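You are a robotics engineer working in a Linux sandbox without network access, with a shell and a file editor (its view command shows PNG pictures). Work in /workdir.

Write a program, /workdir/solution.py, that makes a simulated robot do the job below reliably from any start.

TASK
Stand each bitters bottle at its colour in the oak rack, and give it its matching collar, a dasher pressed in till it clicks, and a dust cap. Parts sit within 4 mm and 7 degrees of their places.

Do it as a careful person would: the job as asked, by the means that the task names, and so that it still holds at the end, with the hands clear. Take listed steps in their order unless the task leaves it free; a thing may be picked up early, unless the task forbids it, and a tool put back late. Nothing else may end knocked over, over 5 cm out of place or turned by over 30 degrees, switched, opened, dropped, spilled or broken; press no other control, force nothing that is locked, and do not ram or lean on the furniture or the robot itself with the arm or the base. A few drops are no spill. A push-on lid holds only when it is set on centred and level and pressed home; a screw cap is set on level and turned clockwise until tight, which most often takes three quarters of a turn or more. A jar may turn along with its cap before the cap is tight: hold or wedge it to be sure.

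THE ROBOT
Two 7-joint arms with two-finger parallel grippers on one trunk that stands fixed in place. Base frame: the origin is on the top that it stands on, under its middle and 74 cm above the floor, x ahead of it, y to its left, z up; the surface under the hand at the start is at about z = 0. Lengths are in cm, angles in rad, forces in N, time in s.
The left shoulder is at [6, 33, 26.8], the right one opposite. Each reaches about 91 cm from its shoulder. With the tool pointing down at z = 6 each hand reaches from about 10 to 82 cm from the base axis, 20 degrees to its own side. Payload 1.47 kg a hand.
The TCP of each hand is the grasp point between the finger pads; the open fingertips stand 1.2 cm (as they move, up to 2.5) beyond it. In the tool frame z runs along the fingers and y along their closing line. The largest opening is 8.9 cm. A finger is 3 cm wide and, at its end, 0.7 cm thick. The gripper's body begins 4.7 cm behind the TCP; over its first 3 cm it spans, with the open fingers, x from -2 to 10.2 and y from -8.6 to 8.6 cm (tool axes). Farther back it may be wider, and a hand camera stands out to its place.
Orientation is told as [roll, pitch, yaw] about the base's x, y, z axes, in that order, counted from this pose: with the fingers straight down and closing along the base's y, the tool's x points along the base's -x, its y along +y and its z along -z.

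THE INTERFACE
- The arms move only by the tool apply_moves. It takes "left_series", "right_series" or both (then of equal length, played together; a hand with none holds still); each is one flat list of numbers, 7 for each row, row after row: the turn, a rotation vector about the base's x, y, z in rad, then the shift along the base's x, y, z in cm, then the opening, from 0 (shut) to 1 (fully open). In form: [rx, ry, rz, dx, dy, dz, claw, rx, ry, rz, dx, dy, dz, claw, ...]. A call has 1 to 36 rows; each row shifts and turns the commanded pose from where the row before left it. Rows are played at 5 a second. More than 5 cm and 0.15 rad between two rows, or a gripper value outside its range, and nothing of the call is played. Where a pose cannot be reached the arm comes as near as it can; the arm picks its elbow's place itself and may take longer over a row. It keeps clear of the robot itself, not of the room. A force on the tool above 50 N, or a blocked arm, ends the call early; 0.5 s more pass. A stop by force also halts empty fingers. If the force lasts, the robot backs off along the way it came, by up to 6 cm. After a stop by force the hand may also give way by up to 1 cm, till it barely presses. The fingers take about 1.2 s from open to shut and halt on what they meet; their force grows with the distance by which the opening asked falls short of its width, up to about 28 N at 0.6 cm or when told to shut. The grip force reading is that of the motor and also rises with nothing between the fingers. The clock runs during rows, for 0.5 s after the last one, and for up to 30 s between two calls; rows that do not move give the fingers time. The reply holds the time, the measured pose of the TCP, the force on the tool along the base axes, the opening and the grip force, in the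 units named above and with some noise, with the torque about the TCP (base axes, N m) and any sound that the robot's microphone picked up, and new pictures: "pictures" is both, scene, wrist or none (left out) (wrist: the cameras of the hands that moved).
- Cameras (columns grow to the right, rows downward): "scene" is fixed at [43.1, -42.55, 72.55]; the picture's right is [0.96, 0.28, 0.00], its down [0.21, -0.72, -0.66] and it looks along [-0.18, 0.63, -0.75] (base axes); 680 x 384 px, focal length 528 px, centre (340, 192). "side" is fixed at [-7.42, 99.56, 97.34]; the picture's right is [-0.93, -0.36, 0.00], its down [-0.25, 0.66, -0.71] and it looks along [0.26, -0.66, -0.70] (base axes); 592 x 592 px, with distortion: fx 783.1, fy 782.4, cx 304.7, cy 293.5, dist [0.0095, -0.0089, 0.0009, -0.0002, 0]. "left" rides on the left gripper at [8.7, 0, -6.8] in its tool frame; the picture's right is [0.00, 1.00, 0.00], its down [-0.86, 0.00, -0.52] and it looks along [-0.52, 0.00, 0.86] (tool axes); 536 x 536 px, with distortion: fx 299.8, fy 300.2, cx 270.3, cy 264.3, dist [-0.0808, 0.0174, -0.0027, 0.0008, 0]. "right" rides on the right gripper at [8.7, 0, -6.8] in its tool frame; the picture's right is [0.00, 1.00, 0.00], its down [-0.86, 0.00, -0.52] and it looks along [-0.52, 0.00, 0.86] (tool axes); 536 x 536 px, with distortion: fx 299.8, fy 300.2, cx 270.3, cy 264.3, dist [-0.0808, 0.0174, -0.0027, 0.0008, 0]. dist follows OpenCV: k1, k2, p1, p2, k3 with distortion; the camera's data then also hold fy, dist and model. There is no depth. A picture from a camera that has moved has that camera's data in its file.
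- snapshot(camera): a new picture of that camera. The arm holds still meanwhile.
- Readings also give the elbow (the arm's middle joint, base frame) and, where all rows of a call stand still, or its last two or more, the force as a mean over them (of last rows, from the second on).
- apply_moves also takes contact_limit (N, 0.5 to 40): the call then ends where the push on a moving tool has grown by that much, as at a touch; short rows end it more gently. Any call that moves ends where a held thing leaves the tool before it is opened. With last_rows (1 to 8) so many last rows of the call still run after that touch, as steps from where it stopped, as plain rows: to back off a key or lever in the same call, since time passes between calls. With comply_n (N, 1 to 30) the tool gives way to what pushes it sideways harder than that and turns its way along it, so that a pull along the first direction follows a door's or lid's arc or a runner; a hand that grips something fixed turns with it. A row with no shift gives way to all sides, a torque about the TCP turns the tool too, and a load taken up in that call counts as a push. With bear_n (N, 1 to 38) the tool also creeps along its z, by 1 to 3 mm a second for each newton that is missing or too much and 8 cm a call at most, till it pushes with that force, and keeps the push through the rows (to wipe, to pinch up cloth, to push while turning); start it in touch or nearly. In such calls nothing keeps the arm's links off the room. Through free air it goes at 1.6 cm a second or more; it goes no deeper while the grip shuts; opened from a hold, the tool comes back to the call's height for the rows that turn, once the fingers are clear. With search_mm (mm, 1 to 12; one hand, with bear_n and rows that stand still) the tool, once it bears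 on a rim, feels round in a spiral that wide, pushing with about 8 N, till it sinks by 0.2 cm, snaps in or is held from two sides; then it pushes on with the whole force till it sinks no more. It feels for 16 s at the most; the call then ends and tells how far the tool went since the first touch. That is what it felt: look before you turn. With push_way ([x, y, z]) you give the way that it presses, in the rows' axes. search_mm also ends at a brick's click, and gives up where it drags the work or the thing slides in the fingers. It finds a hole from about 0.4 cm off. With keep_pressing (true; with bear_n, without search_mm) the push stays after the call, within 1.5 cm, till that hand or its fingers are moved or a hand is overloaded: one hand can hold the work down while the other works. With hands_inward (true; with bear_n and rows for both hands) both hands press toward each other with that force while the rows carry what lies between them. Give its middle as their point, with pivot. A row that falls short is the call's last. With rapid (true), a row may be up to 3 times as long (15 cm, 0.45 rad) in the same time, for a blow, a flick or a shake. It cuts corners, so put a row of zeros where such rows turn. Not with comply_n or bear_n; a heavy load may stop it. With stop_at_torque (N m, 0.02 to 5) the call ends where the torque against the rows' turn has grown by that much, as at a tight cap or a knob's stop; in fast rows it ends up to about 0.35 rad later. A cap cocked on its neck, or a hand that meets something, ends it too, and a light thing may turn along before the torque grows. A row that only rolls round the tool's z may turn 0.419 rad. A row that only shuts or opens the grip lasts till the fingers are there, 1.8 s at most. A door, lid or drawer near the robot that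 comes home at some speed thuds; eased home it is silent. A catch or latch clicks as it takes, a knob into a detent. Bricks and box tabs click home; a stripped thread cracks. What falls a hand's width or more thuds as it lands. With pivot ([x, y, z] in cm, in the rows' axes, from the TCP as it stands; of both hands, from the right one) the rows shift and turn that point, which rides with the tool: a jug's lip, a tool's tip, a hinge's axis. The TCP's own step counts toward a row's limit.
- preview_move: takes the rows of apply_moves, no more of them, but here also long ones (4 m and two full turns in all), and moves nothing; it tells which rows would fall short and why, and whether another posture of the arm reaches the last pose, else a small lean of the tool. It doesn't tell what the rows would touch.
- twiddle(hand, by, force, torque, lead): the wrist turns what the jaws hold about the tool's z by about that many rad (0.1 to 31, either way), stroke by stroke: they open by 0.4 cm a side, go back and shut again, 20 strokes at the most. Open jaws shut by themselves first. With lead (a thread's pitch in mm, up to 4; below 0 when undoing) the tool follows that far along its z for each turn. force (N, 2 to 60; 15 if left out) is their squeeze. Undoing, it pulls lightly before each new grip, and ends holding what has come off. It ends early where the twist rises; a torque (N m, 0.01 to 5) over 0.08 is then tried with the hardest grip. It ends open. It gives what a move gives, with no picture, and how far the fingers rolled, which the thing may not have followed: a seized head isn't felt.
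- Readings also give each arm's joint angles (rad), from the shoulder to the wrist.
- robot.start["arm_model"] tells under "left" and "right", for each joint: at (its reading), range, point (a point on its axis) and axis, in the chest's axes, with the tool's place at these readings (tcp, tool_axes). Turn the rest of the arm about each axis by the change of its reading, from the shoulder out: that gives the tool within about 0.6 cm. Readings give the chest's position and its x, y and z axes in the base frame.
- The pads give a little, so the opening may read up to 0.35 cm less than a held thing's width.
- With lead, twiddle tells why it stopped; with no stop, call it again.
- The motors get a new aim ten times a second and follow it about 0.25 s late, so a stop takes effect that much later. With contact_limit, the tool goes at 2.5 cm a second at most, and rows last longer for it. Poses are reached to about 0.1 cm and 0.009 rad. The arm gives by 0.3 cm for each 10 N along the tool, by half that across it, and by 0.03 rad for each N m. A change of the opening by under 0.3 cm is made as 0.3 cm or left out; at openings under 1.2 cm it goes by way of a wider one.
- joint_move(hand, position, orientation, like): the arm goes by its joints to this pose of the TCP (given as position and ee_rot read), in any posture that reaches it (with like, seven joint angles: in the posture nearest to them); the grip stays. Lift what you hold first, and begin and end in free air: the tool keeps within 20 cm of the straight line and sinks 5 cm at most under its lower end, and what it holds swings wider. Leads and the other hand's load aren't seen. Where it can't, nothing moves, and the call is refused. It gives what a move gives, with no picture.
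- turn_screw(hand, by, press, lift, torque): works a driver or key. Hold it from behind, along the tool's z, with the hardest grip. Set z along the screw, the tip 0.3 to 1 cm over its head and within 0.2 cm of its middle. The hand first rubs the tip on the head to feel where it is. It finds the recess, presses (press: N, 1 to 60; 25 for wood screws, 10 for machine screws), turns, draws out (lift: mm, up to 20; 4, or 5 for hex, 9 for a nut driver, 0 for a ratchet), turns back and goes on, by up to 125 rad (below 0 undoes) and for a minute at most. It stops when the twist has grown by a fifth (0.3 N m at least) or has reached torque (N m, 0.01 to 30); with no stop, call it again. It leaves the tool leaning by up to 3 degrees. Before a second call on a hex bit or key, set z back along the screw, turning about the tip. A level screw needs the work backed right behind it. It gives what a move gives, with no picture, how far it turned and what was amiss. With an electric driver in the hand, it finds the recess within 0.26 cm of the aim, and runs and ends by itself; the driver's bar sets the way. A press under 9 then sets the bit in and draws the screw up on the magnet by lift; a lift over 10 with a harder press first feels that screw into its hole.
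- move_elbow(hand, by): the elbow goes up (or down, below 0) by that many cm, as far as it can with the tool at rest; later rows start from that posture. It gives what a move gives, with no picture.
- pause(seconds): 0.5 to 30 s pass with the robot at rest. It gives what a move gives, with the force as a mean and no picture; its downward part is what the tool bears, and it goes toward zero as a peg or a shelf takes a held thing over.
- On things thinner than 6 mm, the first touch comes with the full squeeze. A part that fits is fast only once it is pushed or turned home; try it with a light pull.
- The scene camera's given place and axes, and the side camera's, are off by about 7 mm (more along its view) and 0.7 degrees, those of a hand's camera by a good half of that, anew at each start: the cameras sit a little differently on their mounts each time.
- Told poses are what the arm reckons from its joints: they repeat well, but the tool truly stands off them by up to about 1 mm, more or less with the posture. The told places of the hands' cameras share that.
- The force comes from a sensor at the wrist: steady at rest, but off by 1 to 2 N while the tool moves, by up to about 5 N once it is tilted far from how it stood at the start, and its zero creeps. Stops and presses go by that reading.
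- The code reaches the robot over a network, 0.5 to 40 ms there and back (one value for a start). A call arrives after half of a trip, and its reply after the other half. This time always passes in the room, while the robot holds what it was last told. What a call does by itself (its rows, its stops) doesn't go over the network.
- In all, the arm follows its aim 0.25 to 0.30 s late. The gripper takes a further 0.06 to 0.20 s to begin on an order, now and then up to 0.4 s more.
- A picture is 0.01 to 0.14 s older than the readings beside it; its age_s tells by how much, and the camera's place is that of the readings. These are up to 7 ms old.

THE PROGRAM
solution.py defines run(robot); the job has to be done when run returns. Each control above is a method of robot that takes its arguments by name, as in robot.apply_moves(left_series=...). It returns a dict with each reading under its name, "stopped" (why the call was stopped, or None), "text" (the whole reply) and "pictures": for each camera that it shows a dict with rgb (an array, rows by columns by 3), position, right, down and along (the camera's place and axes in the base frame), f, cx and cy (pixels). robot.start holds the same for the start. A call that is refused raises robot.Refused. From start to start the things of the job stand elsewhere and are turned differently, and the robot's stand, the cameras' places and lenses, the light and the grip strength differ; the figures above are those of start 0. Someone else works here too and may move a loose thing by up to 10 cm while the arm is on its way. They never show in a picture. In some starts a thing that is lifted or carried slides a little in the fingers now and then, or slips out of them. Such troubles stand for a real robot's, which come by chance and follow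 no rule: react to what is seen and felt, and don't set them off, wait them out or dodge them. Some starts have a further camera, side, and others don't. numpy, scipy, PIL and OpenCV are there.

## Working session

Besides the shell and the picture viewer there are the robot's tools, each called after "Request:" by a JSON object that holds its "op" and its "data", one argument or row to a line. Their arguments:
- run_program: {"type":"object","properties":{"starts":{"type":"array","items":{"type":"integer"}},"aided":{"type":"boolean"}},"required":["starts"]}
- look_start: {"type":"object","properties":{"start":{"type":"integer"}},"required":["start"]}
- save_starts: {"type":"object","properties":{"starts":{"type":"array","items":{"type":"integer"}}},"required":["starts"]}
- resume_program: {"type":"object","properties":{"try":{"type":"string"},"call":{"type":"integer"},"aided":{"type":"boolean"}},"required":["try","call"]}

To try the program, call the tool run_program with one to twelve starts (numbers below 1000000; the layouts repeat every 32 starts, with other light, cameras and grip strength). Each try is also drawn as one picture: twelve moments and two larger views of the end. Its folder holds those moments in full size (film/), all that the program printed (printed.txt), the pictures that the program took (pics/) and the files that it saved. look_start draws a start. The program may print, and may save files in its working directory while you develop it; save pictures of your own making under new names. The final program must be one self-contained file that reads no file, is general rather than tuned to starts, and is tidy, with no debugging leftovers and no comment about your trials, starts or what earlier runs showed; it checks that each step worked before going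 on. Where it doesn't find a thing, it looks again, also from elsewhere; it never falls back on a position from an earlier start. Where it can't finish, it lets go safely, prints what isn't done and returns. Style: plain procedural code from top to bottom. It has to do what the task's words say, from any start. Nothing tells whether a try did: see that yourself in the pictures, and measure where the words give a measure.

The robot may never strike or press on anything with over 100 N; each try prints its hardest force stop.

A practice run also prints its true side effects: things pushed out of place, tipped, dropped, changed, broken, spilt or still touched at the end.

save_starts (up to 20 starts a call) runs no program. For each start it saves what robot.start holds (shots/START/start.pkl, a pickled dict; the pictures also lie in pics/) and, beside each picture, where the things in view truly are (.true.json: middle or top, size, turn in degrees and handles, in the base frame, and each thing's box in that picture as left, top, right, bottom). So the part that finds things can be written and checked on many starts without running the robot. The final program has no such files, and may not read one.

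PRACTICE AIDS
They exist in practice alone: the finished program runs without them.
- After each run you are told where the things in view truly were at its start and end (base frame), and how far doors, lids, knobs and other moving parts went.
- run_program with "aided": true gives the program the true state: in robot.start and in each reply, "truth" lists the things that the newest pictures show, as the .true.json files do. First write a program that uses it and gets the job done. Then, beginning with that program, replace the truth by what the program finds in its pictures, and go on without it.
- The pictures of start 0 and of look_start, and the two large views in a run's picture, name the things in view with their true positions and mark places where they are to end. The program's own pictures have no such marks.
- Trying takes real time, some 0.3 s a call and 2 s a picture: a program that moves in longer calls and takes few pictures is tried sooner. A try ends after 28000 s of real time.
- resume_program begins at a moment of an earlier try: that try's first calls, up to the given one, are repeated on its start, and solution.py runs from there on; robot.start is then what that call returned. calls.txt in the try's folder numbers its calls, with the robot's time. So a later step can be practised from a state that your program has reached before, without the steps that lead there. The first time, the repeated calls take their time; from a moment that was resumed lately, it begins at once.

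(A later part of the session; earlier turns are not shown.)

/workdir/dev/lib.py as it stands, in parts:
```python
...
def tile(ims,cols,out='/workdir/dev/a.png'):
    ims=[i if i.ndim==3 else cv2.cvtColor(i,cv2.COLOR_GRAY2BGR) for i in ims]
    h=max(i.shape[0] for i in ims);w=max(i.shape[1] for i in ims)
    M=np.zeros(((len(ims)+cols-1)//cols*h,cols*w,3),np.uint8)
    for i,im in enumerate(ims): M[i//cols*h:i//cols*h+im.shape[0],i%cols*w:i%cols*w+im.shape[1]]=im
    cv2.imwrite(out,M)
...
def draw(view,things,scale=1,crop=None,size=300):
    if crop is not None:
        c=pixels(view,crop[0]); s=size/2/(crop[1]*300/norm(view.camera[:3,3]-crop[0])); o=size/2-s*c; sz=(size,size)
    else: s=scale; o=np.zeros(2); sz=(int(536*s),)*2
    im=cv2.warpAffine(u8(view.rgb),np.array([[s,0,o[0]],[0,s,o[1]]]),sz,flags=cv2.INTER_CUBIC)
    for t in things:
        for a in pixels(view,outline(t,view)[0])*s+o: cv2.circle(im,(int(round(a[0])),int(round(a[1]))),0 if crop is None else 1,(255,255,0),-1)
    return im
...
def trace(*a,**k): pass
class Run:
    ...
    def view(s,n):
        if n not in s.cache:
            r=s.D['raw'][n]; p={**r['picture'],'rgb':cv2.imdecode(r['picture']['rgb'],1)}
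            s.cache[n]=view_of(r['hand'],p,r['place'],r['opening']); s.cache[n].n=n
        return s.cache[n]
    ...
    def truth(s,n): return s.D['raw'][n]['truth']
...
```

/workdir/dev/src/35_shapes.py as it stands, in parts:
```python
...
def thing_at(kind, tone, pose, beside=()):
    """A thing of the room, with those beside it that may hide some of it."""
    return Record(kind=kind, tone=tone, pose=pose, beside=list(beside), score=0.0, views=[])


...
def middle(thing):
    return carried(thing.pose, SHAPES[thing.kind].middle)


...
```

Request:
{"op": "run_program", "data": {
  "starts": [48,60,24,11,46,55],
  "aided": true
}}

```text
start 48: the program ran to its end; ended at 8939 s after 4816 calls; force stops 0; side effects: jl ice0 was pushed out of place; picture: runs/016_start48/film.png
truly, at the start (base frame, cm): oak bitters rack middle [45.1, 14.9, 1.7], turned -86.0 degrees; red bitters bottle middle [29.3, -3.6, 5.2], turned -108.0 degrees; red collar middle [29.3, 16.3, 2.5], turned -100.0 degrees; black dust cap middle [18.8, 40.4, 1.1], turned 69.0 degrees; orange bitters bottle middle [45.5, -7.9, 5.2], turned -67.0 degrees; orange collar middle [37.4, 38.0, 0.7], turned 101.0 degrees; black dust cap middle [15.3, 27.4, 0.8], turned -93.0 degrees; yellow bitters bottle middle [16.5, -2.3, 5.2], turned 41.0 degrees; yellow collar middle [28.3, 10.3, 2.5], turned -100.0 degrees; black dust cap middle [16.2, 25.2, 0.8], turned -94.0 degrees; green bitters bottle middle [32.1, -10.4, 5.2], turned -118.0 degrees; green collar middle [30.3, 22.2, 2.5], turned -100.0 degrees; black dust cap middle [17.4, 19.4, 2.9], turned 54.0 degrees; purple bitters bottle middle [35.8, 1.2, 5.2], turned -86.0 degrees; purple collar middle [30.8, 27.1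, 2.5], turned -102.0 degrees; black dust cap middle [23.8, 3.6, 1.1], turned 145.0 degrees
truly, at the end (base frame, cm): oak bitters rack middle [45.2, 14.9, 1.7], turned -86.0 degrees; red bitters bottle middle [45.2, 28.1, 6.4], turned -63.0 degrees; red collar middle [45.3, 28.1, 9.9], turned -84.0 degrees; black dust cap middle [46.0, 14.9, 13.7], turned 84.0 degrees; orange bitters bottle middle [45.6, 21.5, 6.4], turned -37.0 degrees; orange collar middle [45.6, 21.5, 9.9], turned 70.0 degrees; black dust cap middle [15.3, 27.4, 0.8], turned -93.0 degrees; yellow bitters bottle middle [46.0, 14.9, 6.4], turned 86.0 degrees; yellow collar middle [46.0, 14.9, 9.9], turned -84.0 degrees; black dust cap middle [16.2, 25.2, 0.8], turned -94.0 degrees; green bitters bottle middle [46.5, 8.4, 6.4], turned -87.0 degrees; green collar middle [46.6, 8.4, 9.9], turned -100.0 degrees; black dust cap middle [46.6, 8.4, 13.7], turned 69.0 degrees; purple bitters bottle middle [46.9, 1.7, 6.4], turned -72.0 degrees; purple collar middle [46.9, 1.8, 9.9], turned -132.0 degrees; black dust cap middle [46.9, 1.7, 13.7], turned 160.0 degrees
Not done: the cap for red is not fitted; the cap for orange is not fitted.

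start 60: the program ran to its end; ended at 3471 s after 2683 calls; force stops 0; side effects: none; picture: runs/016_start60/film.png
truly, at the start (base frame, cm): oak bitters rack middle [46.1, 24.2, 1.7], turned -89.0 degrees; red bitters bottle middle [24.3, 6.0, 5.2], turned -23.0 degrees; red collar middle [35.5, 23.8, 2.5], turned -180.0 degrees; black dust cap middle [18.5, 42.5, 0.8], turned -108.0 degrees; orange bitters bottle middle [29.0, -0.6, 5.2], turned -166.0 degrees; orange collar middle [35.4, 49.6, 1.5], turned -28.0 degrees; black dust cap middle [17.7, 40.6, 0.8], turned 151.0 degrees; yellow bitters bottle middle [9.7, 8.6, 5.2], turned 180.0 degrees; yellow collar middle [33.5, 19.4, 2.5], turned 172.0 degrees; black dust cap middle [15.1, 30.4, 1.1], turned -139.0 degrees; green bitters bottle middle [16.3, 14.1, 5.2], turned 1.0 degrees; green collar middle [33.4, 33.8, 2.5], turned -90.0 degrees; black dust cap middle [18.7, 24.5, 1.1], turned 65.0 degrees; purple bitters bottle middle [35.8, 10.0, 5.2], turned -99.0 degrees; purple collar middle [33.4, 39.8, 2.5], turned -90.0 degrees; black dust cap middle [20.9, 19.6, 2.9], turned -113.0 degrees
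truly, at the end (base frame, cm): oak bitters rack middle [46.1, 24.2, 1.7], turned -89.0 degrees; red bitters bottle middle [46.9, 37.4, 6.4], turned 36.0 degrees; red collar middle [46.9, 37.4, 9.9], turned -150.0 degrees; black dust cap middle [47.0, 30.9, 13.7], turned 134.0 degrees; orange bitters bottle middle [47.0, 30.8, 6.4], turned -105.0 degrees; orange collar middle [47.0, 30.8, 9.9], turned -108.0 degrees; black dust cap middle [47.1, 24.1, 13.7], turned -49.0 degrees; yellow bitters bottle middle [47.0, 24.2, 6.4], turned -122.0 degrees; yellow collar middle [47.0, 24.2, 9.9], turned -173.0 degrees; black dust cap middle [15.1, 30.1, 1.1], turned -130.0 degrees; green bitters bottle middle [47.1, 17.7, 6.4], turned 47.0 degrees; green collar middle [47.2, 17.6, 9.9], turned -105.0 degrees; black dust cap middle [47.3, 10.9, 13.7], turned 50.0 degrees; purple bitters bottle middle [47.3, 11.0, 6.4], turned -83.0 degrees; purple collar middle [47.3, 10.9, 9.9], turned -135.0 degrees; black dust cap middle [46.9, 37.3, 13.7], turned -69.0 degrees
Not done: the cap for green is not fitted.

start 24: the program ran to its end; ended at 1133 s after 680 calls; force stops 0; side effects: none; picture: runs/016_start24/film.png
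truly, at the start (base frame, cm): oak bitters rack middle [45.8, 15.0, 1.7], turned -89.0 degrees; red bitters bottle middle [29.2, -4.5, 5.2], turned -5.0 degrees; red collar middle [34.7, 17.3, 2.5], turned -92.0 degrees; black dust cap middle [15.6, 31.1, 1.1], turned 69.0 degrees; orange bitters bottle middle [39.6, -7.3, 5.2], turned -4.0 degrees; orange collar middle [35.4, 35.3, 2.5], turned -92.0 degrees; black dust cap middle [20.5, 28.6, 0.8], turned 105.0 degrees; yellow bitters bottle middle [19.6, 1.5, 5.2], turned 44.0 degrees; yellow collar middle [39.4, 11.9, 0.7], turned -82.0 degrees; black dust cap middle [21.7, 22.2, 2.9], turned 105.0 degrees; green bitters bottle middle [21.1, -6.1, 5.2], turned -155.0 degrees; green collar middle [35.0, 23.3, 2.5], turned -92.0 degrees; black dust cap middle [24.6, 15.0, 2.9], turned -134.0 degrees; purple bitters bottle middle [35.2, 2.6, 5.2], turned -101.0 degrees; purple collar middle [35.3, 27.8, 2.5], turned -107.0 degrees; black dust cap middle [16.2, 8.7, 1.1], turned 72.0 degrees
truly, at the end (base frame, cm): oak bitters rack middle [45.8, 15.0, 1.7], turned -89.0 degrees; red bitters bottle middle [46.3, 28.2, 6.4], turned 39.0 degrees; red collar middle [46.3, 28.2, 9.9], turned -62.0 degrees; black dust cap middle [46.5, 21.5, 13.7], turned 62.0 degrees; orange bitters bottle middle [46.6, 21.5, 6.4], turned 26.0 degrees; orange collar middle [46.7, 21.5, 9.9], turned -122.0 degrees; black dust cap middle [46.3, 28.2, 13.7], turned 108.0 degrees; yellow bitters bottle middle [46.8, 15.0, 6.4], turned 90.0 degrees; yellow collar middle [46.8, 15.0, 9.9], turned -52.0 degrees; black dust cap middle [46.8, 8.3, 13.7], turned 105.0 degrees; green bitters bottle middle [46.8, 8.4, 6.4], turned -110.0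 degrees; green collar middle [46.9, 8.3, 9.9], turned -107.0 degrees; black dust cap middle [47.1, 1.8, 13.7], turned -134.0 degrees; purple bitters bottle middle [47.1, 1.8, 6.4], turned -86.0 degrees; purple collar middle [47.2, 1.7, 9.9], turned -138.0 degrees; black dust cap middle [46.8, 15.0, 13.7], turned 117.0 degrees
All five bottles are complete.

start 11: the program ran to its end; ended at 3576 s after 2191 calls; force stops 0; side effects: none; picture: runs/016_start11/film.png
truly, at the start (base frame, cm): oak bitters rack middle [45.4, 24.0, 1.7], turned -90.0 degrees; red bitters bottle middle [28.5, 11.7, 5.2], turned -101.0 degrees; red collar middle [34.5, 25.5, 2.5], turned -90.0 degrees; black dust cap middle [14.9, 44.7, 1.1], turned 26.0 degrees; orange bitters bottle middle [43.4, -1.1, 5.2], turned 82.0 degrees; orange collar middle [36.4, 48.2, 1.4], turned -17.0 degrees; black dust cap middle [17.6, 35.3, 1.1], turned 100.0 degrees; yellow bitters bottle middle [18.6, 11.9, 5.2], turned -117.0 degrees; yellow collar middle [38.2, 18.9, 1.4], turned 92.0 degrees; black dust cap middle [16.7, 31.6, 1.1], turned -17.0 degrees; green bitters bottle middle [13.6, 2.1, 5.2], turned 69.0 degrees; green collar middle [36.1, 30.3, 2.5], turned 108.0 degrees; black dust cap middle [13.5, 25.5, 1.1], turned 30.0 degrees; purple bitters bottle middle [36.3, 6.5, 5.2], turned -95.0 degrees; purple collar middle [34.5, 37.5, 2.5], turned -90.0 degrees; black dust cap middle [15.8, 21.0, 1.1], turned -145.0 degrees
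truly, at the end (base frame, cm): oak bitters rack middle [45.3, 22.2, 1.7], turned -91.0 degrees; red bitters bottle middle [46.6, 35.3, 6.4], turned -57.0 degrees; red collar middle [46.6, 35.3, 9.9], turned -74.0 degrees; black dust cap middle [14.9, 44.7, 1.1], turned 26.0 degrees; orange bitters bottle middle [46.3, 28.7, 6.4], turned 127.0 degrees; orange collar middle [46.4, 28.8, 9.9], turned -132.0 degrees; black dust cap middle [46.2, 15.5, 13.7], turned 53.0 degrees; yellow bitters bottle middle [46.3, 22.2, 6.4], turned -74.0 degrees; yellow collar middle [46.4, 22.2, 9.9], turned 6.0 degrees; black dust cap middle [46.0, 8.9, 13.7], turned -16.0 degrees; green bitters bottle middle [46.1, 15.6, 6.4], turned 125.0 degrees; green collar middle [46.1, 15.5, 9.9], turned 91.0 degrees; black dust cap middle [46.3, 22.1, 13.7], turned 45.0 degrees; purple bitters bottle middle [46.1, 8.9, 6.4], turned -81.0 degrees; purple collar middle [46.1, 8.8, 9.9], turned -136.0 degrees; black dust cap middle [46.6, 35.3, 13.7], turned -100.0 degrees
Not done: the collar for orange is not fitted; the dasher for orange is not fitted; the cap for orange is not fitted.

start 46: the program ran to its end; ended at 1061 s after 616 calls; force stops 0; side effects: none; picture: runs/016_start46/film.png
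truly, at the start (base frame, cm): oak bitters rack middle [45.8, 13.8, 1.7], turned -91.0 degrees; red bitters bottle middle [23.0, -0.2, 5.2], turned -107.0 degrees; red collar middle [39.6, 15.9, 0.7], turned -168.0 degrees; black dust cap middle [21.0, 37.7, 0.8], turned 9.0 degrees; orange bitters bottle middle [31.5, -7.9, 5.2], turned -93.0 degrees; orange collar middle [37.6, 38.8, 0.7], turned 169.0 degrees; black dust cap middle [17.3, 30.0, 1.1], turned 27.0 degrees; yellow bitters bottle middle [12.9, 1.6, 5.2], turned -120.0 degrees; yellow collar middle [34.5, 9.5, 2.5], turned -90.0 degrees; black dust cap middle [18.2, 22.9, 1.1], turned 20.0 degrees; green bitters bottle middle [15.5, -9.4, 5.2], turned 125.0 degrees; green collar middle [34.5, 21.5, 2.5], turned -90.0 degrees; black dust cap middle [19.1, 19.1, 1.1], turned -176.0 degrees; purple bitters bottle middle [29.8, -0.7, 5.2], turned -89.0 degrees; purple collar middle [34.5, 27.5, 2.5], turned -90.0 degrees; black dust cap middle [23.5, 9.5, 2.9], turned -90.0 degrees
truly, at the end (base frame, cm): oak bitters rack middle [45.8, 13.8, 1.7], turned -91.0 degrees; red bitters bottle middle [47.0, 27.0, 6.4], turned -46.0 degrees; red collar middle [47.1, 27.0, 9.9], turned -106.0 degrees; black dust cap middle [47.0, 27.0, 13.7], turned -105.0 degrees; orange bitters bottle middle [46.7, 20.4, 6.4], turned -48.0 degrees; orange collar middle [46.8, 20.4, 9.9], turned 134.0 degrees; black dust cap middle [46.8, 20.4, 13.7], turned 12.0 degrees; yellow bitters bottle middle [46.7, 13.7, 6.4], turned -105.0 degrees; yellow collar middle [46.8, 13.6, 9.9], turned -75.0 degrees; black dust cap middle [46.6, 0.5, 13.7], turned 19.0 degrees; green bitters bottle middle [46.6, 7.2, 6.4], turned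 171.0 degrees; green collar middle [46.7, 7.2, 9.9], turned -90.0 degrees; black dust cap middle [46.6, 7.2, 13.7], turned 154.0 degrees; purple bitters bottle middle [46.6, 0.6, 6.4], turned -74.0 degrees; purple collar middle [46.6, 0.5, 9.9], turned -119.0 degrees; black dust cap middle [46.7, 13.8, 13.7], turned -61.0 degrees
All five bottles are complete.

start 55: the program ran to its end; ended at 900 s after 557 calls; force stops 0; side effects: none; picture: runs/016_start55/film.png
truly, at the start (base frame, cm): oak bitters rack middle [46.1, 24.4, 1.7], turned -87.0 degrees; red bitters bottle middle [27.7, 10.0, 5.2], turned 179.0 degrees; red collar middle [36.3, 26.5, 2.5], turned -90.0 degrees; black dust cap middle [19.1, 41.7, 1.1], turned 166.0 degrees; orange bitters bottle middle [27.9, 2.2, 5.2], turned -88.0 degrees; orange collar middle [36.2, 44.5, 2.5], turned -90.0 degrees; black dust cap middle [16.1, 36.3, 1.1], turned -113.0 degrees; yellow bitters bottle middle [21.0, 12.2, 5.2], turned 121.0 degrees; yellow collar middle [36.4, 20.5, 2.5], turned -90.0 degrees; black dust cap middle [16.0, 33.1, 0.9], turned 74.0 degrees; green bitters bottle middle [7.2, 12.5, 5.2], turned 10.0 degrees; green collar middle [36.3, 32.5, 2.5], turned -90.0 degrees; black dust cap middle [16.3, 23.4, 1.1], turned 126.0 degrees; purple bitters bottle middle [37.1, 10.0, 5.2], turned -103.0 degrees; purple collar middle [36.2, 38.5, 2.5], turned -90.0 degrees; black dust cap middle [13.9, 12.5, 1.1], turned -19.0 degrees
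truly, at the end (base frame, cm): oak bitters rack middle [46.1, 24.4, 1.7], turned -87.0 degrees; red bitters bottle middle [46.5, 37.5, 6.4], turned -121.0 degrees; red collar middle [46.5, 37.5, 9.9], turned -75.0 degrees; black dust cap middle [47.6, 11.2, 13.7], turned 106.0 degrees; orange bitters bottle middle [46.7, 31.1, 6.4], turned -42.0 degrees; orange collar middle [46.8, 31.1, 9.9], turned -118.0 degrees; black dust cap middle [47.4, 17.7, 13.7], turned 156.0 degrees; yellow bitters bottle middle [47.0, 24.5, 6.4], turned 167.0 degrees; yellow collar middle [47.0, 24.5, 9.9], turned -74.0 degrees; black dust cap middle [46.5, 37.6, 13.7], turned 41.0 degrees; green bitters bottle middle [47.3, 17.8, 6.4], turned 70.0 degrees; green collar middle [47.4, 17.7, 9.9], turned -103.0 degrees; black dust cap middle [47.0, 24.5, 13.7], turned 156.0 degrees; purple bitters bottle middle [47.6, 11.3, 6.4], turned -88.0 degrees; purple collar middle [47.7, 11.3, 9.9], turned -135.0 degrees; black dust cap middle [46.7, 31.1, 13.7], turned 41.0 degrees
All five bottles are complete.
```

```bash
cd /workdir/dev; python3 an.py '016_start11' | head -70
```

```text
===== 016_start11
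[39|32] survey v0-10 84s collar/orange@[36.4,48.1,1.4]a[0.31,0.95,0.01]s0.61 collar/yellow@[38.1,18.9,1.4]a[1.0,0.03,0.01]s0.69 dasher@[26.8,49.1,1.5]a[0.76,-0.32,0.56]s0.45
[238|133] seat rack/oak@[45.3,23.8,1.7]as0.30 d=[-0.01,-0.03,-0.01] r=[0,0,0.0]
[377|209] carry v35-35 7s False z[0,0,-1.0] x[0.82,-0.57,0.0]
[393|215] put_down v35-35 11s [29.3,6.0,1.5]
[436|246] survey v35-45 31s collar/orange@[36.4,48.1,1.4]a[0.3,0.95,-0.01]s0.58 dasher@[26.8,49.1,1.5]a[0.77,-0.29,0.57]s0.48 collar/yellow@[30.0,6.0,1.5]a[1.0,0,0.01]s0.63
[436|246] try collar yellow #1 collar/yellow@[30.0,6.0,1.5]a[1.0,0,0.01]s0.63
[505|279] probe collar number=0 height=0.37 touched=True []
[571|314]   ! ["SHORT row 3 (row 3: the arm would meet the robot's body; s"] w 2.8
[572|324]   ! ["SHORT row 1 (row 1: the arm would meet the robot's body; s"] w 2.8
[574|324]   ! REFUSED joint_move it found no way there; nothing moved
[575|334]   ! REFUSED joint_move it found no way there; nothing moved
[575|334] carry v56-56 14s False z[0.96,-0.12,-0.26] x[0.26,-0.04,0.96]
[587|357] put_down v56-56 34s [46.4,30.4,13.9]
[631|390] survey v56-66 45s dasher@[26.8,49.1,1.5]a[0.77,-0.31,0.56]s0.43 collar/orange@[42.8,28.1,4.8]a[1.0,-0.03,0.03]s0.53
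[631|390] try collar orange #1 collar/orange@[42.8,28.1,4.8]a[1.0,-0.03,0.03]s0.53
[686|414] pick v69-70 9s False left collar/orange@[42.9,28.4,4.8]a[1.0,-0.02,-0.09]s0.65 w4.3
[686|414] look_for v70-70 0s wanted {('collar', 'orange'): 1} dasher@[26.8,49.1,1.5]a[0.77,-0.31,0.56]s0.43
[725|444] survey v70-80 39s dasher@[26.8,49.1,1.4]a[0.77,-0.31,0.56]s0.42 collar/orange@[42.7,28.4,4.8]a[1.0,-0.01,0.07]s0.56
[725|444] try collar orange #2 collar/orange@[42.7,28.4,4.8]a[1.0,-0.01,0.07]s0.56
[767|461] last collar/orange@[42.8,28.7,4.8]a[0.99,-0.02,-0.1]s0.69 d=[-0.1,-0.3,0.0] r=[0,0,0.0]
[778|468] pick v83-84 9s False left collar/orange@[42.9,29.0,4.9]a[0.99,-0.02,-0.1]s0.69 w4.3
[778|468] look_for v84-84 0s wanted {('collar', 'orange'): 1} dasher@[26.8,49.1,1.4]a[0.77,-0.31,0.56]s0.42
[816|498] survey v84-94 35s dasher@[26.8,49.1,1.5]a[0.76,-0.33,0.56]s0.45 collar/orange@[42.7,28.1,4.8]a[1.0,-0.02,0.05]s0.53
[906|552] survey v98-108 35s dasher@[26.8,49.1,1.5]a[0.74,-0.33,0.59]s0.45 collar/orange@[42.7,27.3,4.8]a[1.0,-0.02,0.07]s0.55
[945|569] last collar/orange@[42.7,28.4,4.9]a[1.0,-0.01,0.09]s0.50 d=[0,0.4,0.0] r=[0,0,0.0]
[993|606] survey v112-122 31s dasher@[26.8,49.1,1.4]a[0.77,-0.31,0.56]s0.49 collar/orange@[42.2,28.5,4.9]a[1.0,-0.02,-0.04]s0.50
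[1086|661] survey v126-136 32s dasher@[26.8,49.1,1.4]a[0.77,-0.31,0.56]s0.45 collar/orange@[42.7,27.9,4.8]a[1.0,-0.03,0.02]s0.54
[1176|715] survey v140-150 34s dasher@[26.8,49.1,1.4]a[0.76,-0.29,0.58]s0.44 collar/orange@[42.7,28.5,4.8]a[1.0,-0.01,0.07]s0.55
[1264|769] survey v154-164 30s dasher@[26.8,49.1,1.5]a[0.75,-0.31,0.58]s0.47 collar/orange@[42.3,27.4,4.9]a[1.0,0,-0.05]s0.56
[1348|820] survey v168-178 30s dasher@[26.8,49.1,1.5]a[0.77,-0.31,0.56]s0.42 collar/orange@[42.7,28.0,4.8]a[1.0,-0.02,0.06]s0.52
[1816|1127] survey v212-222 31s dasher@[26.8,49.1,1.5]a[0.77,-0.32,0.55]s0.49 collar/orange@[42.8,28.3,4.8]a[1.0,-0.03,0.03]s0.53
[1902|1179] survey v226-236 31s dasher@[26.8,49.1,1.4]a[0.76,-0.32,0.57]s0.47 collar/orange@[42.7,28.0,4.8]a[1.0,-0.02,0.05]s0.53
[1991|1233] survey v240-250 30s dasher@[26.8,49.1,1.4]a[0.76,-0.31,0.57]s0.42 collar/orange@[42.7,27.5,4.8]a[1.0,-0.02,0.02]s0.54
[2079|1287] survey v254-264 31s dasher@[26.8,49.1,1.4]a[0.76,-0.3,0.57]s0.46 collar/orange@[42.7,28.4,4.8]a[1.0,-0.02,0.01]s0.54
[2167|1341] survey v268-278 32s dasher@[26.8,49.1,1.4]a[0.77,-0.31,0.56]s0.43 collar/orange@[42.2,28.0,4.8]a[1.0,0,-0.04]s0.50
[2252|1393] survey v282-292 33s dasher@[26.8,49.1,1.4]a[0.76,-0.32,0.57]s0.43 collar/orange@[42.7,28.3,4.8]a[1.0,-0.01,0.07]s0.55
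[2349|1450] survey v296-306 34s dasher@[26.8,49.1,1.5]a[0.76,-0.33,0.57]s0.44 collar/orange@[42.2,28.5,4.8]a[1.0,-0.01,-0.04]s0.52
[2435|1503] survey v310-320 33s dasher@[26.8,49.1,1.4]a[0.76,-0.32,0.57]s0.45 collar/orange@[42.6,27.3,4.8]a[0.99,-0.03,0.1]s0.57
[2523|1556] survey v324-334 30s dasher@[26.8,49.1,1.4]a[0.77,-0.31,0.56]s0.49 collar/orange@[42.7,28.4,4.8]a[1.0,-0.02,0.04]s0.54
[2613|1610] survey v338-348 32s dasher@[26.8,49.1,1.4]a[0.76,-0.32,0.57]s0.45 collar/orange@[42.7,28.3,4.8]a[1.0,-0.02,0.03]s0.53
[2724|1674] survey v355-365 30s dasher@[26.8,49.1,1.4]a[0.76,-0.3,0.57]s0.45 collar/orange@[42.2,28.1,4.9]a[1.0,-0.02,-0.02]s0.56
[2808|1726] survey v369-379 29s dasher@[26.8,49.1,1.4]a[0.76,-0.3,0.57]s0.48 collar/orange@[42.7,28.6,4.8]a[1.0,-0.02,0.03]s0.52
[2896|1780] survey v383-393 31s dasher@[26.8,49.1,1.4]a[0.76,-0.31,0.57]s0.43 collar/orange@[42.8,28.1,4.8]a[1.0,-0.03,0.02]s0.54
[2983|1834] survey v397-407 30s dasher@[26.8,49.1,1.4]a[0.77,-0.32,0.56]s0.43 collar/orange@[42.7,28.4,4.8]a[1.0,-0.01,0.06]s0.55
[3071|1887] survey v411-421 31s dasher@[26.8,49.1,1.4]a[0.76,-0.32,0.56]s0.47 collar/orange@[42.7,28.3,4.9]a[1.0,-0.01,0.05]s0.52
[3159|1941] survey v425-435 32s dasher@[26.8,49.1,1.4]a[0.76,-0.3,0.57]s0.43 collar/orange@[42.7,28.5,4.8]a[1.0,-0.02,0.07]s0.51
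[3247|1993] survey v439-449 31s dasher@[26.8,49.1,1.4]a[0.77,-0.31,0.57]s0.52 collar/orange@[42.2,28.4,4.8]a[1.0,0,-0.04]s0.49
[3331|2047] survey v453-463 38s dasher@[26.8,49.1,1.4]a[0.77,-0.32,0.56]s0.46 collar/orange@[42.2,28.2,4.8]a[1.0,-0.02,-0.04]s0.50
[3418|2101] survey v467-477 34s dasher@[26.8,49.1,1.4]a[0.76,-0.3,0.58]s0.42 collar/orange@[42.7,28.6,4.8]a[1.0,-0.02,0.08]s0.55
[3503|2152] survey v481-491 32s dasher@[26.8,49.1,1.5]a[0.76,-0.3,0.57]s0.44 collar/orange@[42.7,28.6,4.8]a[1.0,-0.02,0.04]s0.51
[3576|2187] end 2770 {'red': 4, 'orange': 1, 'yellow': 4, 'green': 4, 'purple': 4}

skipped 98 click N 19.1 elbow zmin 44.9 Fmax 25.2 views 498
```

```bash
cd /workdir/dev; cat > tr.sh <<'EOF'
#!/bin/bash
# tr.sh run t0 t1 : trace between sim times
awk -F'[][|]' -v a=$2 -v b=$3 '$2>=a && $2<=b' /workdir/runs/$1/trace.txt | grep -v "push force" | sed -e 's/left hand out of reach, approached as far as the arm can/SHORT/; s/-0\.0,/0,/g; s/\/black//; s/\/cork//; s/kind=//; s/colour=//; s/part=//; s/hold=//' | awk '/preview/{n++; if(n>2) next} !/preview/{if(n>2) print "   (" n " previews failed)"; n=0} {print}' | cut -c1-${4:-170}
EOF
chmod +x tr.sh; ./tr.sh 016_start11 335 393; echo ...; ./tr.sh 016_start11 520 590; echo ...; ./tr.sh 016_start11 631 690
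```

```text
[342|190] examine views31-34 13s True collar/yellow@[38.07,18.97,1.43]a[1.0,0.04,-0.0]s0.61
[348|193]   jm [ 0.5 -0.6  0.1  2.4  0.1  1.4 -0.1]
[348|195] plan cost2.16 z[0.7,0.03,-0.71] x[0.71,0.03,0.7] grip[-0.59,0,2.54][-0.71,0.0,-0.71] w2.9/4.3
[361|198] last target=collar/yellow@[38.17,18.97,1.43]a[1.0,0.04,-0.0]s0.62 d=[0.1,0.0,0.0] r=[0.0,0.0,0.0]
[369|203] pick views34-35 9s True left collar/yellow@[38.11,18.97,1.42]a[1.0,0.03,0.0]s0.61 w2.83
[374|206]   jm [ 1.2 -0.7 -0.5  2.4 -0.3  1.4  0.3]
[377|209]   jm [ 0.6 -0.6  0.   2.4  0.   1.4 -0. ]
[377|209] carry views35-35 7s False z[0.0,0.0,-1.0] x[0.82,-0.57,0.0]
[386|212] carry views35-35 7s True z[-0.71,0.18,-0.68] x[-0.71,-0.18,0.68]
[393|215] put_down views35-35 11s [29.3,5.96,1.48]
...
[538|295] examine views51-54 19s True collar/orange@[36.34,48.15,1.41]a[0.3,0.95,-0.04]s0.60
[542|298]   jm [ 0.5 -0.6  0.1  2.4  0.   1.4 -0.1]
[542|300] plan cost0.88 z[-0.09,-0.29,-0.95] x[0.29,0.91,-0.3] grip[-0.98,0.0,2.43][0.97,0.0,-0.26] w2.9/4.3
[552|303] last target=collar/orange@[36.34,48.05,1.41]a[0.3,0.95,-0.04]s0.75 d=[0.0,-0.1,0.0] r=[0.0,0.0,0.0]
[560|309] pick views54-55 10s True left collar/orange@[36.36,48.14,1.42]a[0.3,0.95,-0.04]s0.60 w2.83
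[570|312] carry views55-55 11s True z[0.96,-0.12,-0.26] x[0.26,-0.03,0.97]
[571|313] grip held=collar/orange@[46.3,30.4,16.38]as0.78 d=[0.04,0,0.01] r=[0,1.0,-0.0]
[571|313] seat target=bottle/orange@[46.28,30.48,6.41]as0.58 d=[-0.01,0.07,0.01] r=[0.0,0.0,0.0]
[571|314]   ! apply_moves ["SHORT: row 3 (row 3: the arm would meet the robot's body; s"] w 2.83
[572|315]   preview ["row 1, 2, 3, 4, 5, 6, 7, 8, 9, 10, 11 (row 1: the arm would meet the robot's body; short by 3.3 cm and 0.0 rad; another posture of the arm reaches t
[572|316]   preview ["row 1, 2, 3, 4, 5, 6, 7, 8, 9, 10, 11 (row 1: the arm would meet the robot's body; short by 3.3 cm and 0.0 rad; another posture of the arm reaches t
   (9 previews failed)
[572|324]   ! apply_moves ["SHORT: row 1 (row 1: the arm would meet the robot's body; s"] w 2.83
[574|324]   ! REFUSED joint_move it found no way there; nothing moved
[574|325]   preview ["row 1, 2, 3, 4, 5, 6, 7, 8, 9, 10, 11 (row 1: the arm would meet the robot's body; short by 3.3 cm and 0.0 rad; another posture of the arm reaches t
[574|326]   preview ["row 1, 2, 3, 4, 5, 6, 7, 8, 9, 10, 11 (row 1: the arm would meet the robot's body; short by 3.3 cm and 0.0 rad; another posture of the arm reaches t
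   (9 previews failed)
[574|334]   ! apply_moves ["SHORT: row 1 (row 1: the arm would meet the robot's body; s"] w 2.83
[575|334]   ! REFUSED joint_move it found no way there; nothing moved
[575|334] carry views56-56 14s False z[0.96,-0.12,-0.26] x[0.26,-0.04,0.96]
[575|335]   preview ["row 1, 2, 3, 4, 5, 6, 7, 8, 9, 10, 11 (row 1: the arm would meet the robot's body; short by 0.9 cm and 0.0 rad; another posture of the arm reaches t
[575|336]   preview ["row 1, 2, 3, 4, 5, 6, 7, 8, 9, 10, 11 (row 1: the arm would meet the robot's body; short by 0.9 cm and 0.0 rad; another posture of the arm reaches t
   (9 previews failed)
[575|344]   ! apply_moves ["SHORT: row 1 (row 1: the arm would meet the robot's body; s"] w 2.83
[576|344]   ! REFUSED joint_move it found no way there; nothing moved
[576|345]   preview ["row 1, 2, 3, 4, 5, 6, 7, 8, 9, 10, 11 (row 1: the arm would meet the robot's body; short by 0.9 cm and 0.0 rad; another posture of the arm reaches t
[576|346]   preview ["row 1, 2, 3, 4, 5, 6, 7, 8, 9, 10, 11 (row 1: the arm would meet the robot's body; short by 0.9 cm and 0.0 rad; another posture of the arm reaches t
   (9 previews failed)
[576|354]   ! apply_moves ["SHORT: row 1 (row 1: the arm would meet the robot's body; s"] w 2.83
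[578|354]   ! REFUSED joint_move it found no way there; nothing moved
[578|354] carry views56-56 11s False z[0.96,-0.12,-0.26] x[0.26,-0.04,0.96]
[587|357]   ! apply_moves ["SHORT: row 1 (row 1: the arm would meet the robot's body; s"] w 4.35
[587|357] put_down views56-56 34s [46.35,30.37,13.93]
[587|358]   preview ["row 2, 3, 4, 5, 6, 7, 8, 9, 10 (row 2: the arm would meet the robot's body; short by 3.3 cm and 0.332 rad; another posture of the arm reaches the la
[587|359]   ! apply_moves ["SHORT: row 1 (row 1: the arm would meet the robot's body; s"] w 4.35
[588|360]   jm [-0.8  0.7  0.8  3.  -0.2 -1.7 -0.6]
...
[631|390] survey views56-66 45s wanted {} odd: dasher@[26.81,49.12,1.46]a[0.77,-0.31,0.56]s0.43 collar/orange@[42.75,28.08,4.83]a[1.0,-0.03,0.03]s0.53
[631|390] try collar orange attempt=1 collar/orange@[42.75,28.08,4.83]a[1.0,-0.03,0.03]s0.53
[662|399] examine views66-69 18s True collar/orange@[42.85,28.41,4.85]a[1.0,-0.02,-0.07]s0.65
[665|402]   jm [ 1.2 -0.7 -0.4  2.4 -0.3  1.4  0.3]
[667|404] plan cost1.01 z[0.19,0,-0.98] x[0.98,-0.02,0.19] grip[1.33,0.0,2.43][-0.97,0,-0.26] w2.9/4.3
[676|407] last target=collar/orange@[42.95,28.21,4.85]a[1.0,-0.02,-0.07]s0.40 d=[0.1,-0.2,0.0] r=[0.0,0.0,0.0]
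[686|414] pick views69-70 9s False left collar/orange@[42.87,28.38,4.84]a[1.0,-0.02,-0.09]s0.65 w4.28
[686|414] look_for views70-70 0s wanted {('collar', 'orange'): 1} odd: dasher@[26.81,49.12,1.46]a[0.77,-0.31,0.56]s0.43
```

```bash
cd /workdir/dev; sed -n '400,416p' ../runs/016_start11/calls.txt | cut -c1-120; cat > t24.py <<'EOF'
exec(open('/workdir/dev/lib.py').read())
R=Run('016_start11'); S=R.D['state']
print(S[(S[:,0]>=405)&(S[:,0]<=414),:9].round(2))
ims=[]
for e in R.D['ev']:
    if e[0]=='last' and e[1] in(69,83,97,111):
        t=thing_at(e[2],e[3],e[4]); v=R.view(e[1]); ims.append(draw(v,[t],crop=(middle(t),6),size=380))
        print(e[1],middle(t),[(x['centre'],x['tilt']) for x in R.truth(e[1]) if 'orange collar' in x['name']])
tile(ims,4)
for n in range(56,84): print([x['centre'][1] for x in R.truth(n) if 'orange collar' in x['name']],end='')
EOF
python3 t24.py
```

```text
400 662.0 s preview_move
401 665.3 s apply_moves
402 666.8 s joint_move
403 671.4 s preview_move
404 671.4 s preview_move
405 672.4 s apply_moves
406 674.7 s apply_moves
407 675.5 s apply_moves
408 677.0 s apply_moves
409 677.8 s apply_moves
410 678.5 s apply_moves
411 681.2 s apply_moves
412 683.0 s apply_moves
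413 684.7 s apply_moves
414 686.5 s apply_moves
415 686.5 s preview_move
416 691.9 s apply_moves
[[405.   672.4   31.02  16.    30.01  -0.6   -0.3   -0.4    4.35]
 [406.   674.7   40.95  28.45  10.89   0.    -0.5   -1.1    4.35]
 [407.   675.5   40.94  28.44  10.91   0.1   -0.3   -1.1    4.35]
 [408.   677.    41.32  28.35   9.78  -0.2   -0.5   -0.8    4.35]
 [409.   677.8   41.33  28.47   9.67   0.1   -0.4   -1.     4.35]
 [410.   678.5   41.33  28.46   9.68   0.1   -0.4   -1.     4.35]
 [411.   681.2   41.78  28.4    6.99  -0.3   -0.4   -1.     4.35]
 [412.   683.    41.78  28.4    6.99  -0.2   -0.3   -1.1    0.  ]
 [413.   684.7   41.78  28.4    6.98  -0.3   -0.2   -1.4    4.28]
 [414.   686.5   41.02  28.43  11.9   -0.1   -0.2   -1.3    4.28]]
69 [42.952 28.212  4.852] [([46.3, 28.8, 9.9], 0)]
83 [42.817 28.698  4.853] [([46.3, 28.8, 9.9], 0)]
97 [42.892 28.295  4.856] [([46.3, 28.8, 9.9], 0)]
111 [42.673 28.365  4.876] [([46.3, 28.8, 9.9], 0)]
[28.8][28.8][28.8][28.8][28.8][28.8][28.8][28.8][28.8][28.8][28.8][28.8][28.8][28.8][28.8][28.8][28.8][28.8][28.8][28.8][28.8][28.8][28.8][28.8][28.8][28.8][28.8][28.8]
```

View /workdir/dev/a.png

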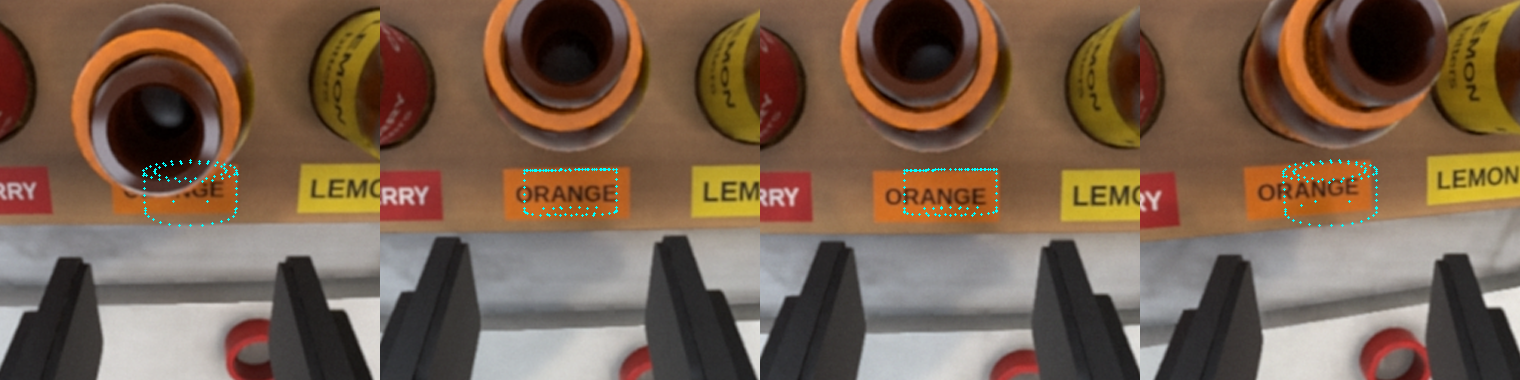

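```bash
cd /workdir/dev; python3 an.py '016_start60' | grep -v "survey v" | head -36; grep -c "preview" ../runs/016_start60/trace.txt; grep "preview" ../runs/016_start60/trace.txt | sed -e 's/.*(row [0-9]*: //; s/; short.*//' | sort | uniq -c | sort -rn | head -5
```

```text
===== 016_start60
[406|223] probe collar number=0 height=0.26 touched=True []
[726|441]   ! ["SHORT row 3 (row 3: the arm would meet the robot's body; s"] w 1.7
[730|443] pick v61-62 11s False left cap@[15.1,30.4,1.1]as0.81 w3.1
[746|455] look_for v62-66 13s wanted {('cup', 'copper'): 1} cap@[17.8,40.6,0.82]a[-0.47,-0.88,0.0]s0.71 cap@[18.5,42.5,0.79]a[-0.95,0.3,0.01]s0.70
[746|455] try cap purple #1 cap@[15.3,30.6,1.1]as0.81
[760|466]   ! ["SHORT row 3 (row 3: the arm would meet the robot's body; s"] w 1.7
[764|468] pick v66-67 10s False left cap@[15.3,30.6,1.1]as0.81 w3.1
[780|480] look_for v67-71 12s wanted {('cup', 'copper'): 1} cap@[17.8,40.6,0.83]a[-0.47,-0.88,0.0]s0.70 cap@[18.5,42.5,0.82]a[-0.95,0.32,-0.0]s0.69
[780|480] try cap purple #2 cap@[15.4,30.9,1.1]as0.80
[1083|709] try cap green #1 cap@[15.1,31.3,1.1]as0.80
[1115|732] try cap green #2 cap@[15.0,31.2,1.1]as0.80
[1414|964] try cap yellow #1 cap@[15.1,31.5,1.1]as0.80
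[1448|989] try cap yellow #2 cap@[15.1,31.4,1.1]as0.81
[1752|1233] try cap orange #1 cap@[14.7,31.4,1.1]as0.81
[1786|1258] try cap orange #2 cap@[14.7,31.3,1.1]as0.80
[2085|1489] try cap red #1 cap@[14.6,30.9,1.1]as0.81
[2119|1514] try cap red #2 cap@[14.6,31.1,1.1]as0.80
[2452|1755] look_for v316-320 11s cap@[17.8,40.6,0.83]a[-0.47,-0.88,-0.01]s0.67 cap@[18.5,42.5,0.79]a[-0.96,0.29,-0.0]s0.68
[2484|1780] look_for v321-325 11s cap@[17.8,40.6,0.85]a[-0.47,-0.88,-0.01]s0.66 cap@[18.5,42.5,0.81]a[-0.96,0.28,-0.0]s0.69
[2546|1867] plan hold=None
[2546|1867] try cap green #5 cap@[17.8,40.6,0.84]a[-0.48,-0.88,-0.01]s0.68
[2574|1879] way votes=0.00
[2574|1879] plan hold=False
[2574|1879] try cap green #6 cap@[18.5,42.5,0.8]a[-0.96,0.29,-0.01]s0.68
[2598|1891] plan hold=None
[2657|1988]   ! ["right hand out of reach, approached as far as the arm can: row 2 (row 2: the arm would meet the robot's body; "] w 3.1
[2661|1990] pick v345-346 9s False right cap@[14.2,30.2,1.1]as0.80 w3.1
[2717|2094]   ! ['right hand out of reach, approached as far as the arm can: row 2 (row 2: the arm would meet the other arm; sho'] w 3.1
[2721|2096] pick v350-351 10s False right cap@[14.2,30.2,1.1]as0.81 w3.1
[2778|2173] try cap yellow #1 cap@[18.5,42.5,0.8]a[-0.96,0.28,-0.01]s0.68
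[2778|2173] try cap yellow #2 cap@[17.8,40.6,0.84]a[-0.48,-0.88,-0.02]s0.67
[2778|2173] way votes=0.00
[2778|2173] plan hold=False
[2809|2189] put_down v361-361 10s [30.0,10.9,1.8]
[2939|2267] look_for v372-376 10s cap@[18.5,42.6,0.79]a[-0.95,0.31,-0.0]s0.73
286
    286 the arm would meet the robot's body
```

```bash
cd /workdir/dev; python3 an.py '016_start48' | grep -v "survey v" | head -40 | cut -c1-165; grep "pick " ../runs/016_start48/trace.txt | sed -n '19,60p' | cut -c1-130;  grep "preview" ../runs/016_start48/trace.txt | sed -e 's/.*(row [0-9]*: //; s/; short.*//' | sort | uniq -c | sort -rn | head -5; grep '  ! ' ../runs/016_start48/trace.txt | grep -v snap | cut -c1-150 | head
```

```text
===== 016_start48
[109|60] probe bottle number=2 height=0.06 touched=True [1.9, 0.06]
[755|480] way votes=0.00
[755|480] plan hold=False
[755|480] try cap orange #1 cap@[15.4,27.4,0.83]a[-0.99,0.17,0.02]s0.69
[773|489] way votes=0.05
[773|489] plan hold=False
[804|506] try cap orange #2 cap@[16.4,25.2,0.88]a[1.0,-0.07,-0.0]s0.66
[884|555] look_for v84-88 20s cap@[16.2,25.2,0.89]a[0.99,-0.1,-0.02]s0.63 cap@[15.3,27.4,0.83]a[-1.0,0.06,0.02]s0.73
[913|570] look_for v88-92 18s cap@[16.2,25.2,0.89]a[0.99,-0.1,-0.02]s0.63 cap@[15.3,27.4,0.83]a[-1.0,0.06,0.02]s0.73
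[1011|618] look_for v104-108 17s wanted {('cap', 'black'): -2} cap@[16.3,25.2,0.83]a[0.99,-0.16,0.0]s0.64 cap@[15.4,27.3,0.78]a[-1.0,0.01,-0.03]s0.65 cap@[35.8,-27.4
[1011|618] try cap orange #3 cap@[16.4,22.7,1.1]as0.51
[1034|627] examine v108-111 13s False cap@[16.2,23.3,1.1]as0.40
[1055|639] look_for v111-115 14s wanted {('cap', 'black'): -1} cap@[16.2,25.2,0.83]a[0.99,-0.15,-0.03]s0.61 cap@[15.3,27.4,0.79]a[-1.0,0.04,-0.01]s0.76 cap@[35.8,-27
[1077|648] examine v115-118 14s False cap@[36.3,-27.1,0.83]a[1.0,0.03,0.01]s0.14
[1144|691] examine v132-132 0s False cap@[51.1,18.9,0.85]a[-0.32,-0.95,-0.0]s0.61
[1416|833] try cap orange #8 cap@[35.6,46.7,1.1]as0.46
[1784|1030] examine v235-238 14s False cap@[15.8,20.6,2.9]as0.23
[1972|1136] try cap red #1 cap@[11.0,65.5,0.85]a[0.68,-0.74,-0.0]s0.45
[2016|1157] look_for v275-279 15s cap@[15.4,27.5,0.85]a[-1.0,-0.04,-0.0]s0.46 cap@[32.1,50.6,1.1]as0.48
[2016|1157] try cap red #2 cap@[32.1,50.6,1.1]as0.48
[2108|1212] try cap red #3 cap@[16.3,25.2,0.86]a[1.0,-0.02,0.0]s0.60
[2568|1450] look_for v365-369 16s wanted {('cap', 'black'): 2} 
[2700|1522] pick v385-386 10s False left cap@[15.0,26.9,0.92]a[-0.08,1.0,0.04]s0.54 w3.1
[2739|1546] plan hold=None
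[2812|1592] plan hold=None
[3698|2066] look_for v550-554 13s wanted {('cap', 'black'): 2} 
[4346|2413] try cap red #1 cap@[16.3,45.6,1.1]as0.48
[8939|4816] end 6151 {'red': 3, 'orange': 3, 'yellow': 4, 'green': 4, 'purple': 4}

skipped 306 click N 15.5 elbow zmin 28.5 Fmax 29.7 views 1410
[2700|1522] pick views385-386 10s False left cap/black@[15.04,26.86,0.92]a[-0.08,1.0,0.04]s0.54 w3.14
      2 the arm would meet the other arm
      1 the arm would meet the robot's body
```

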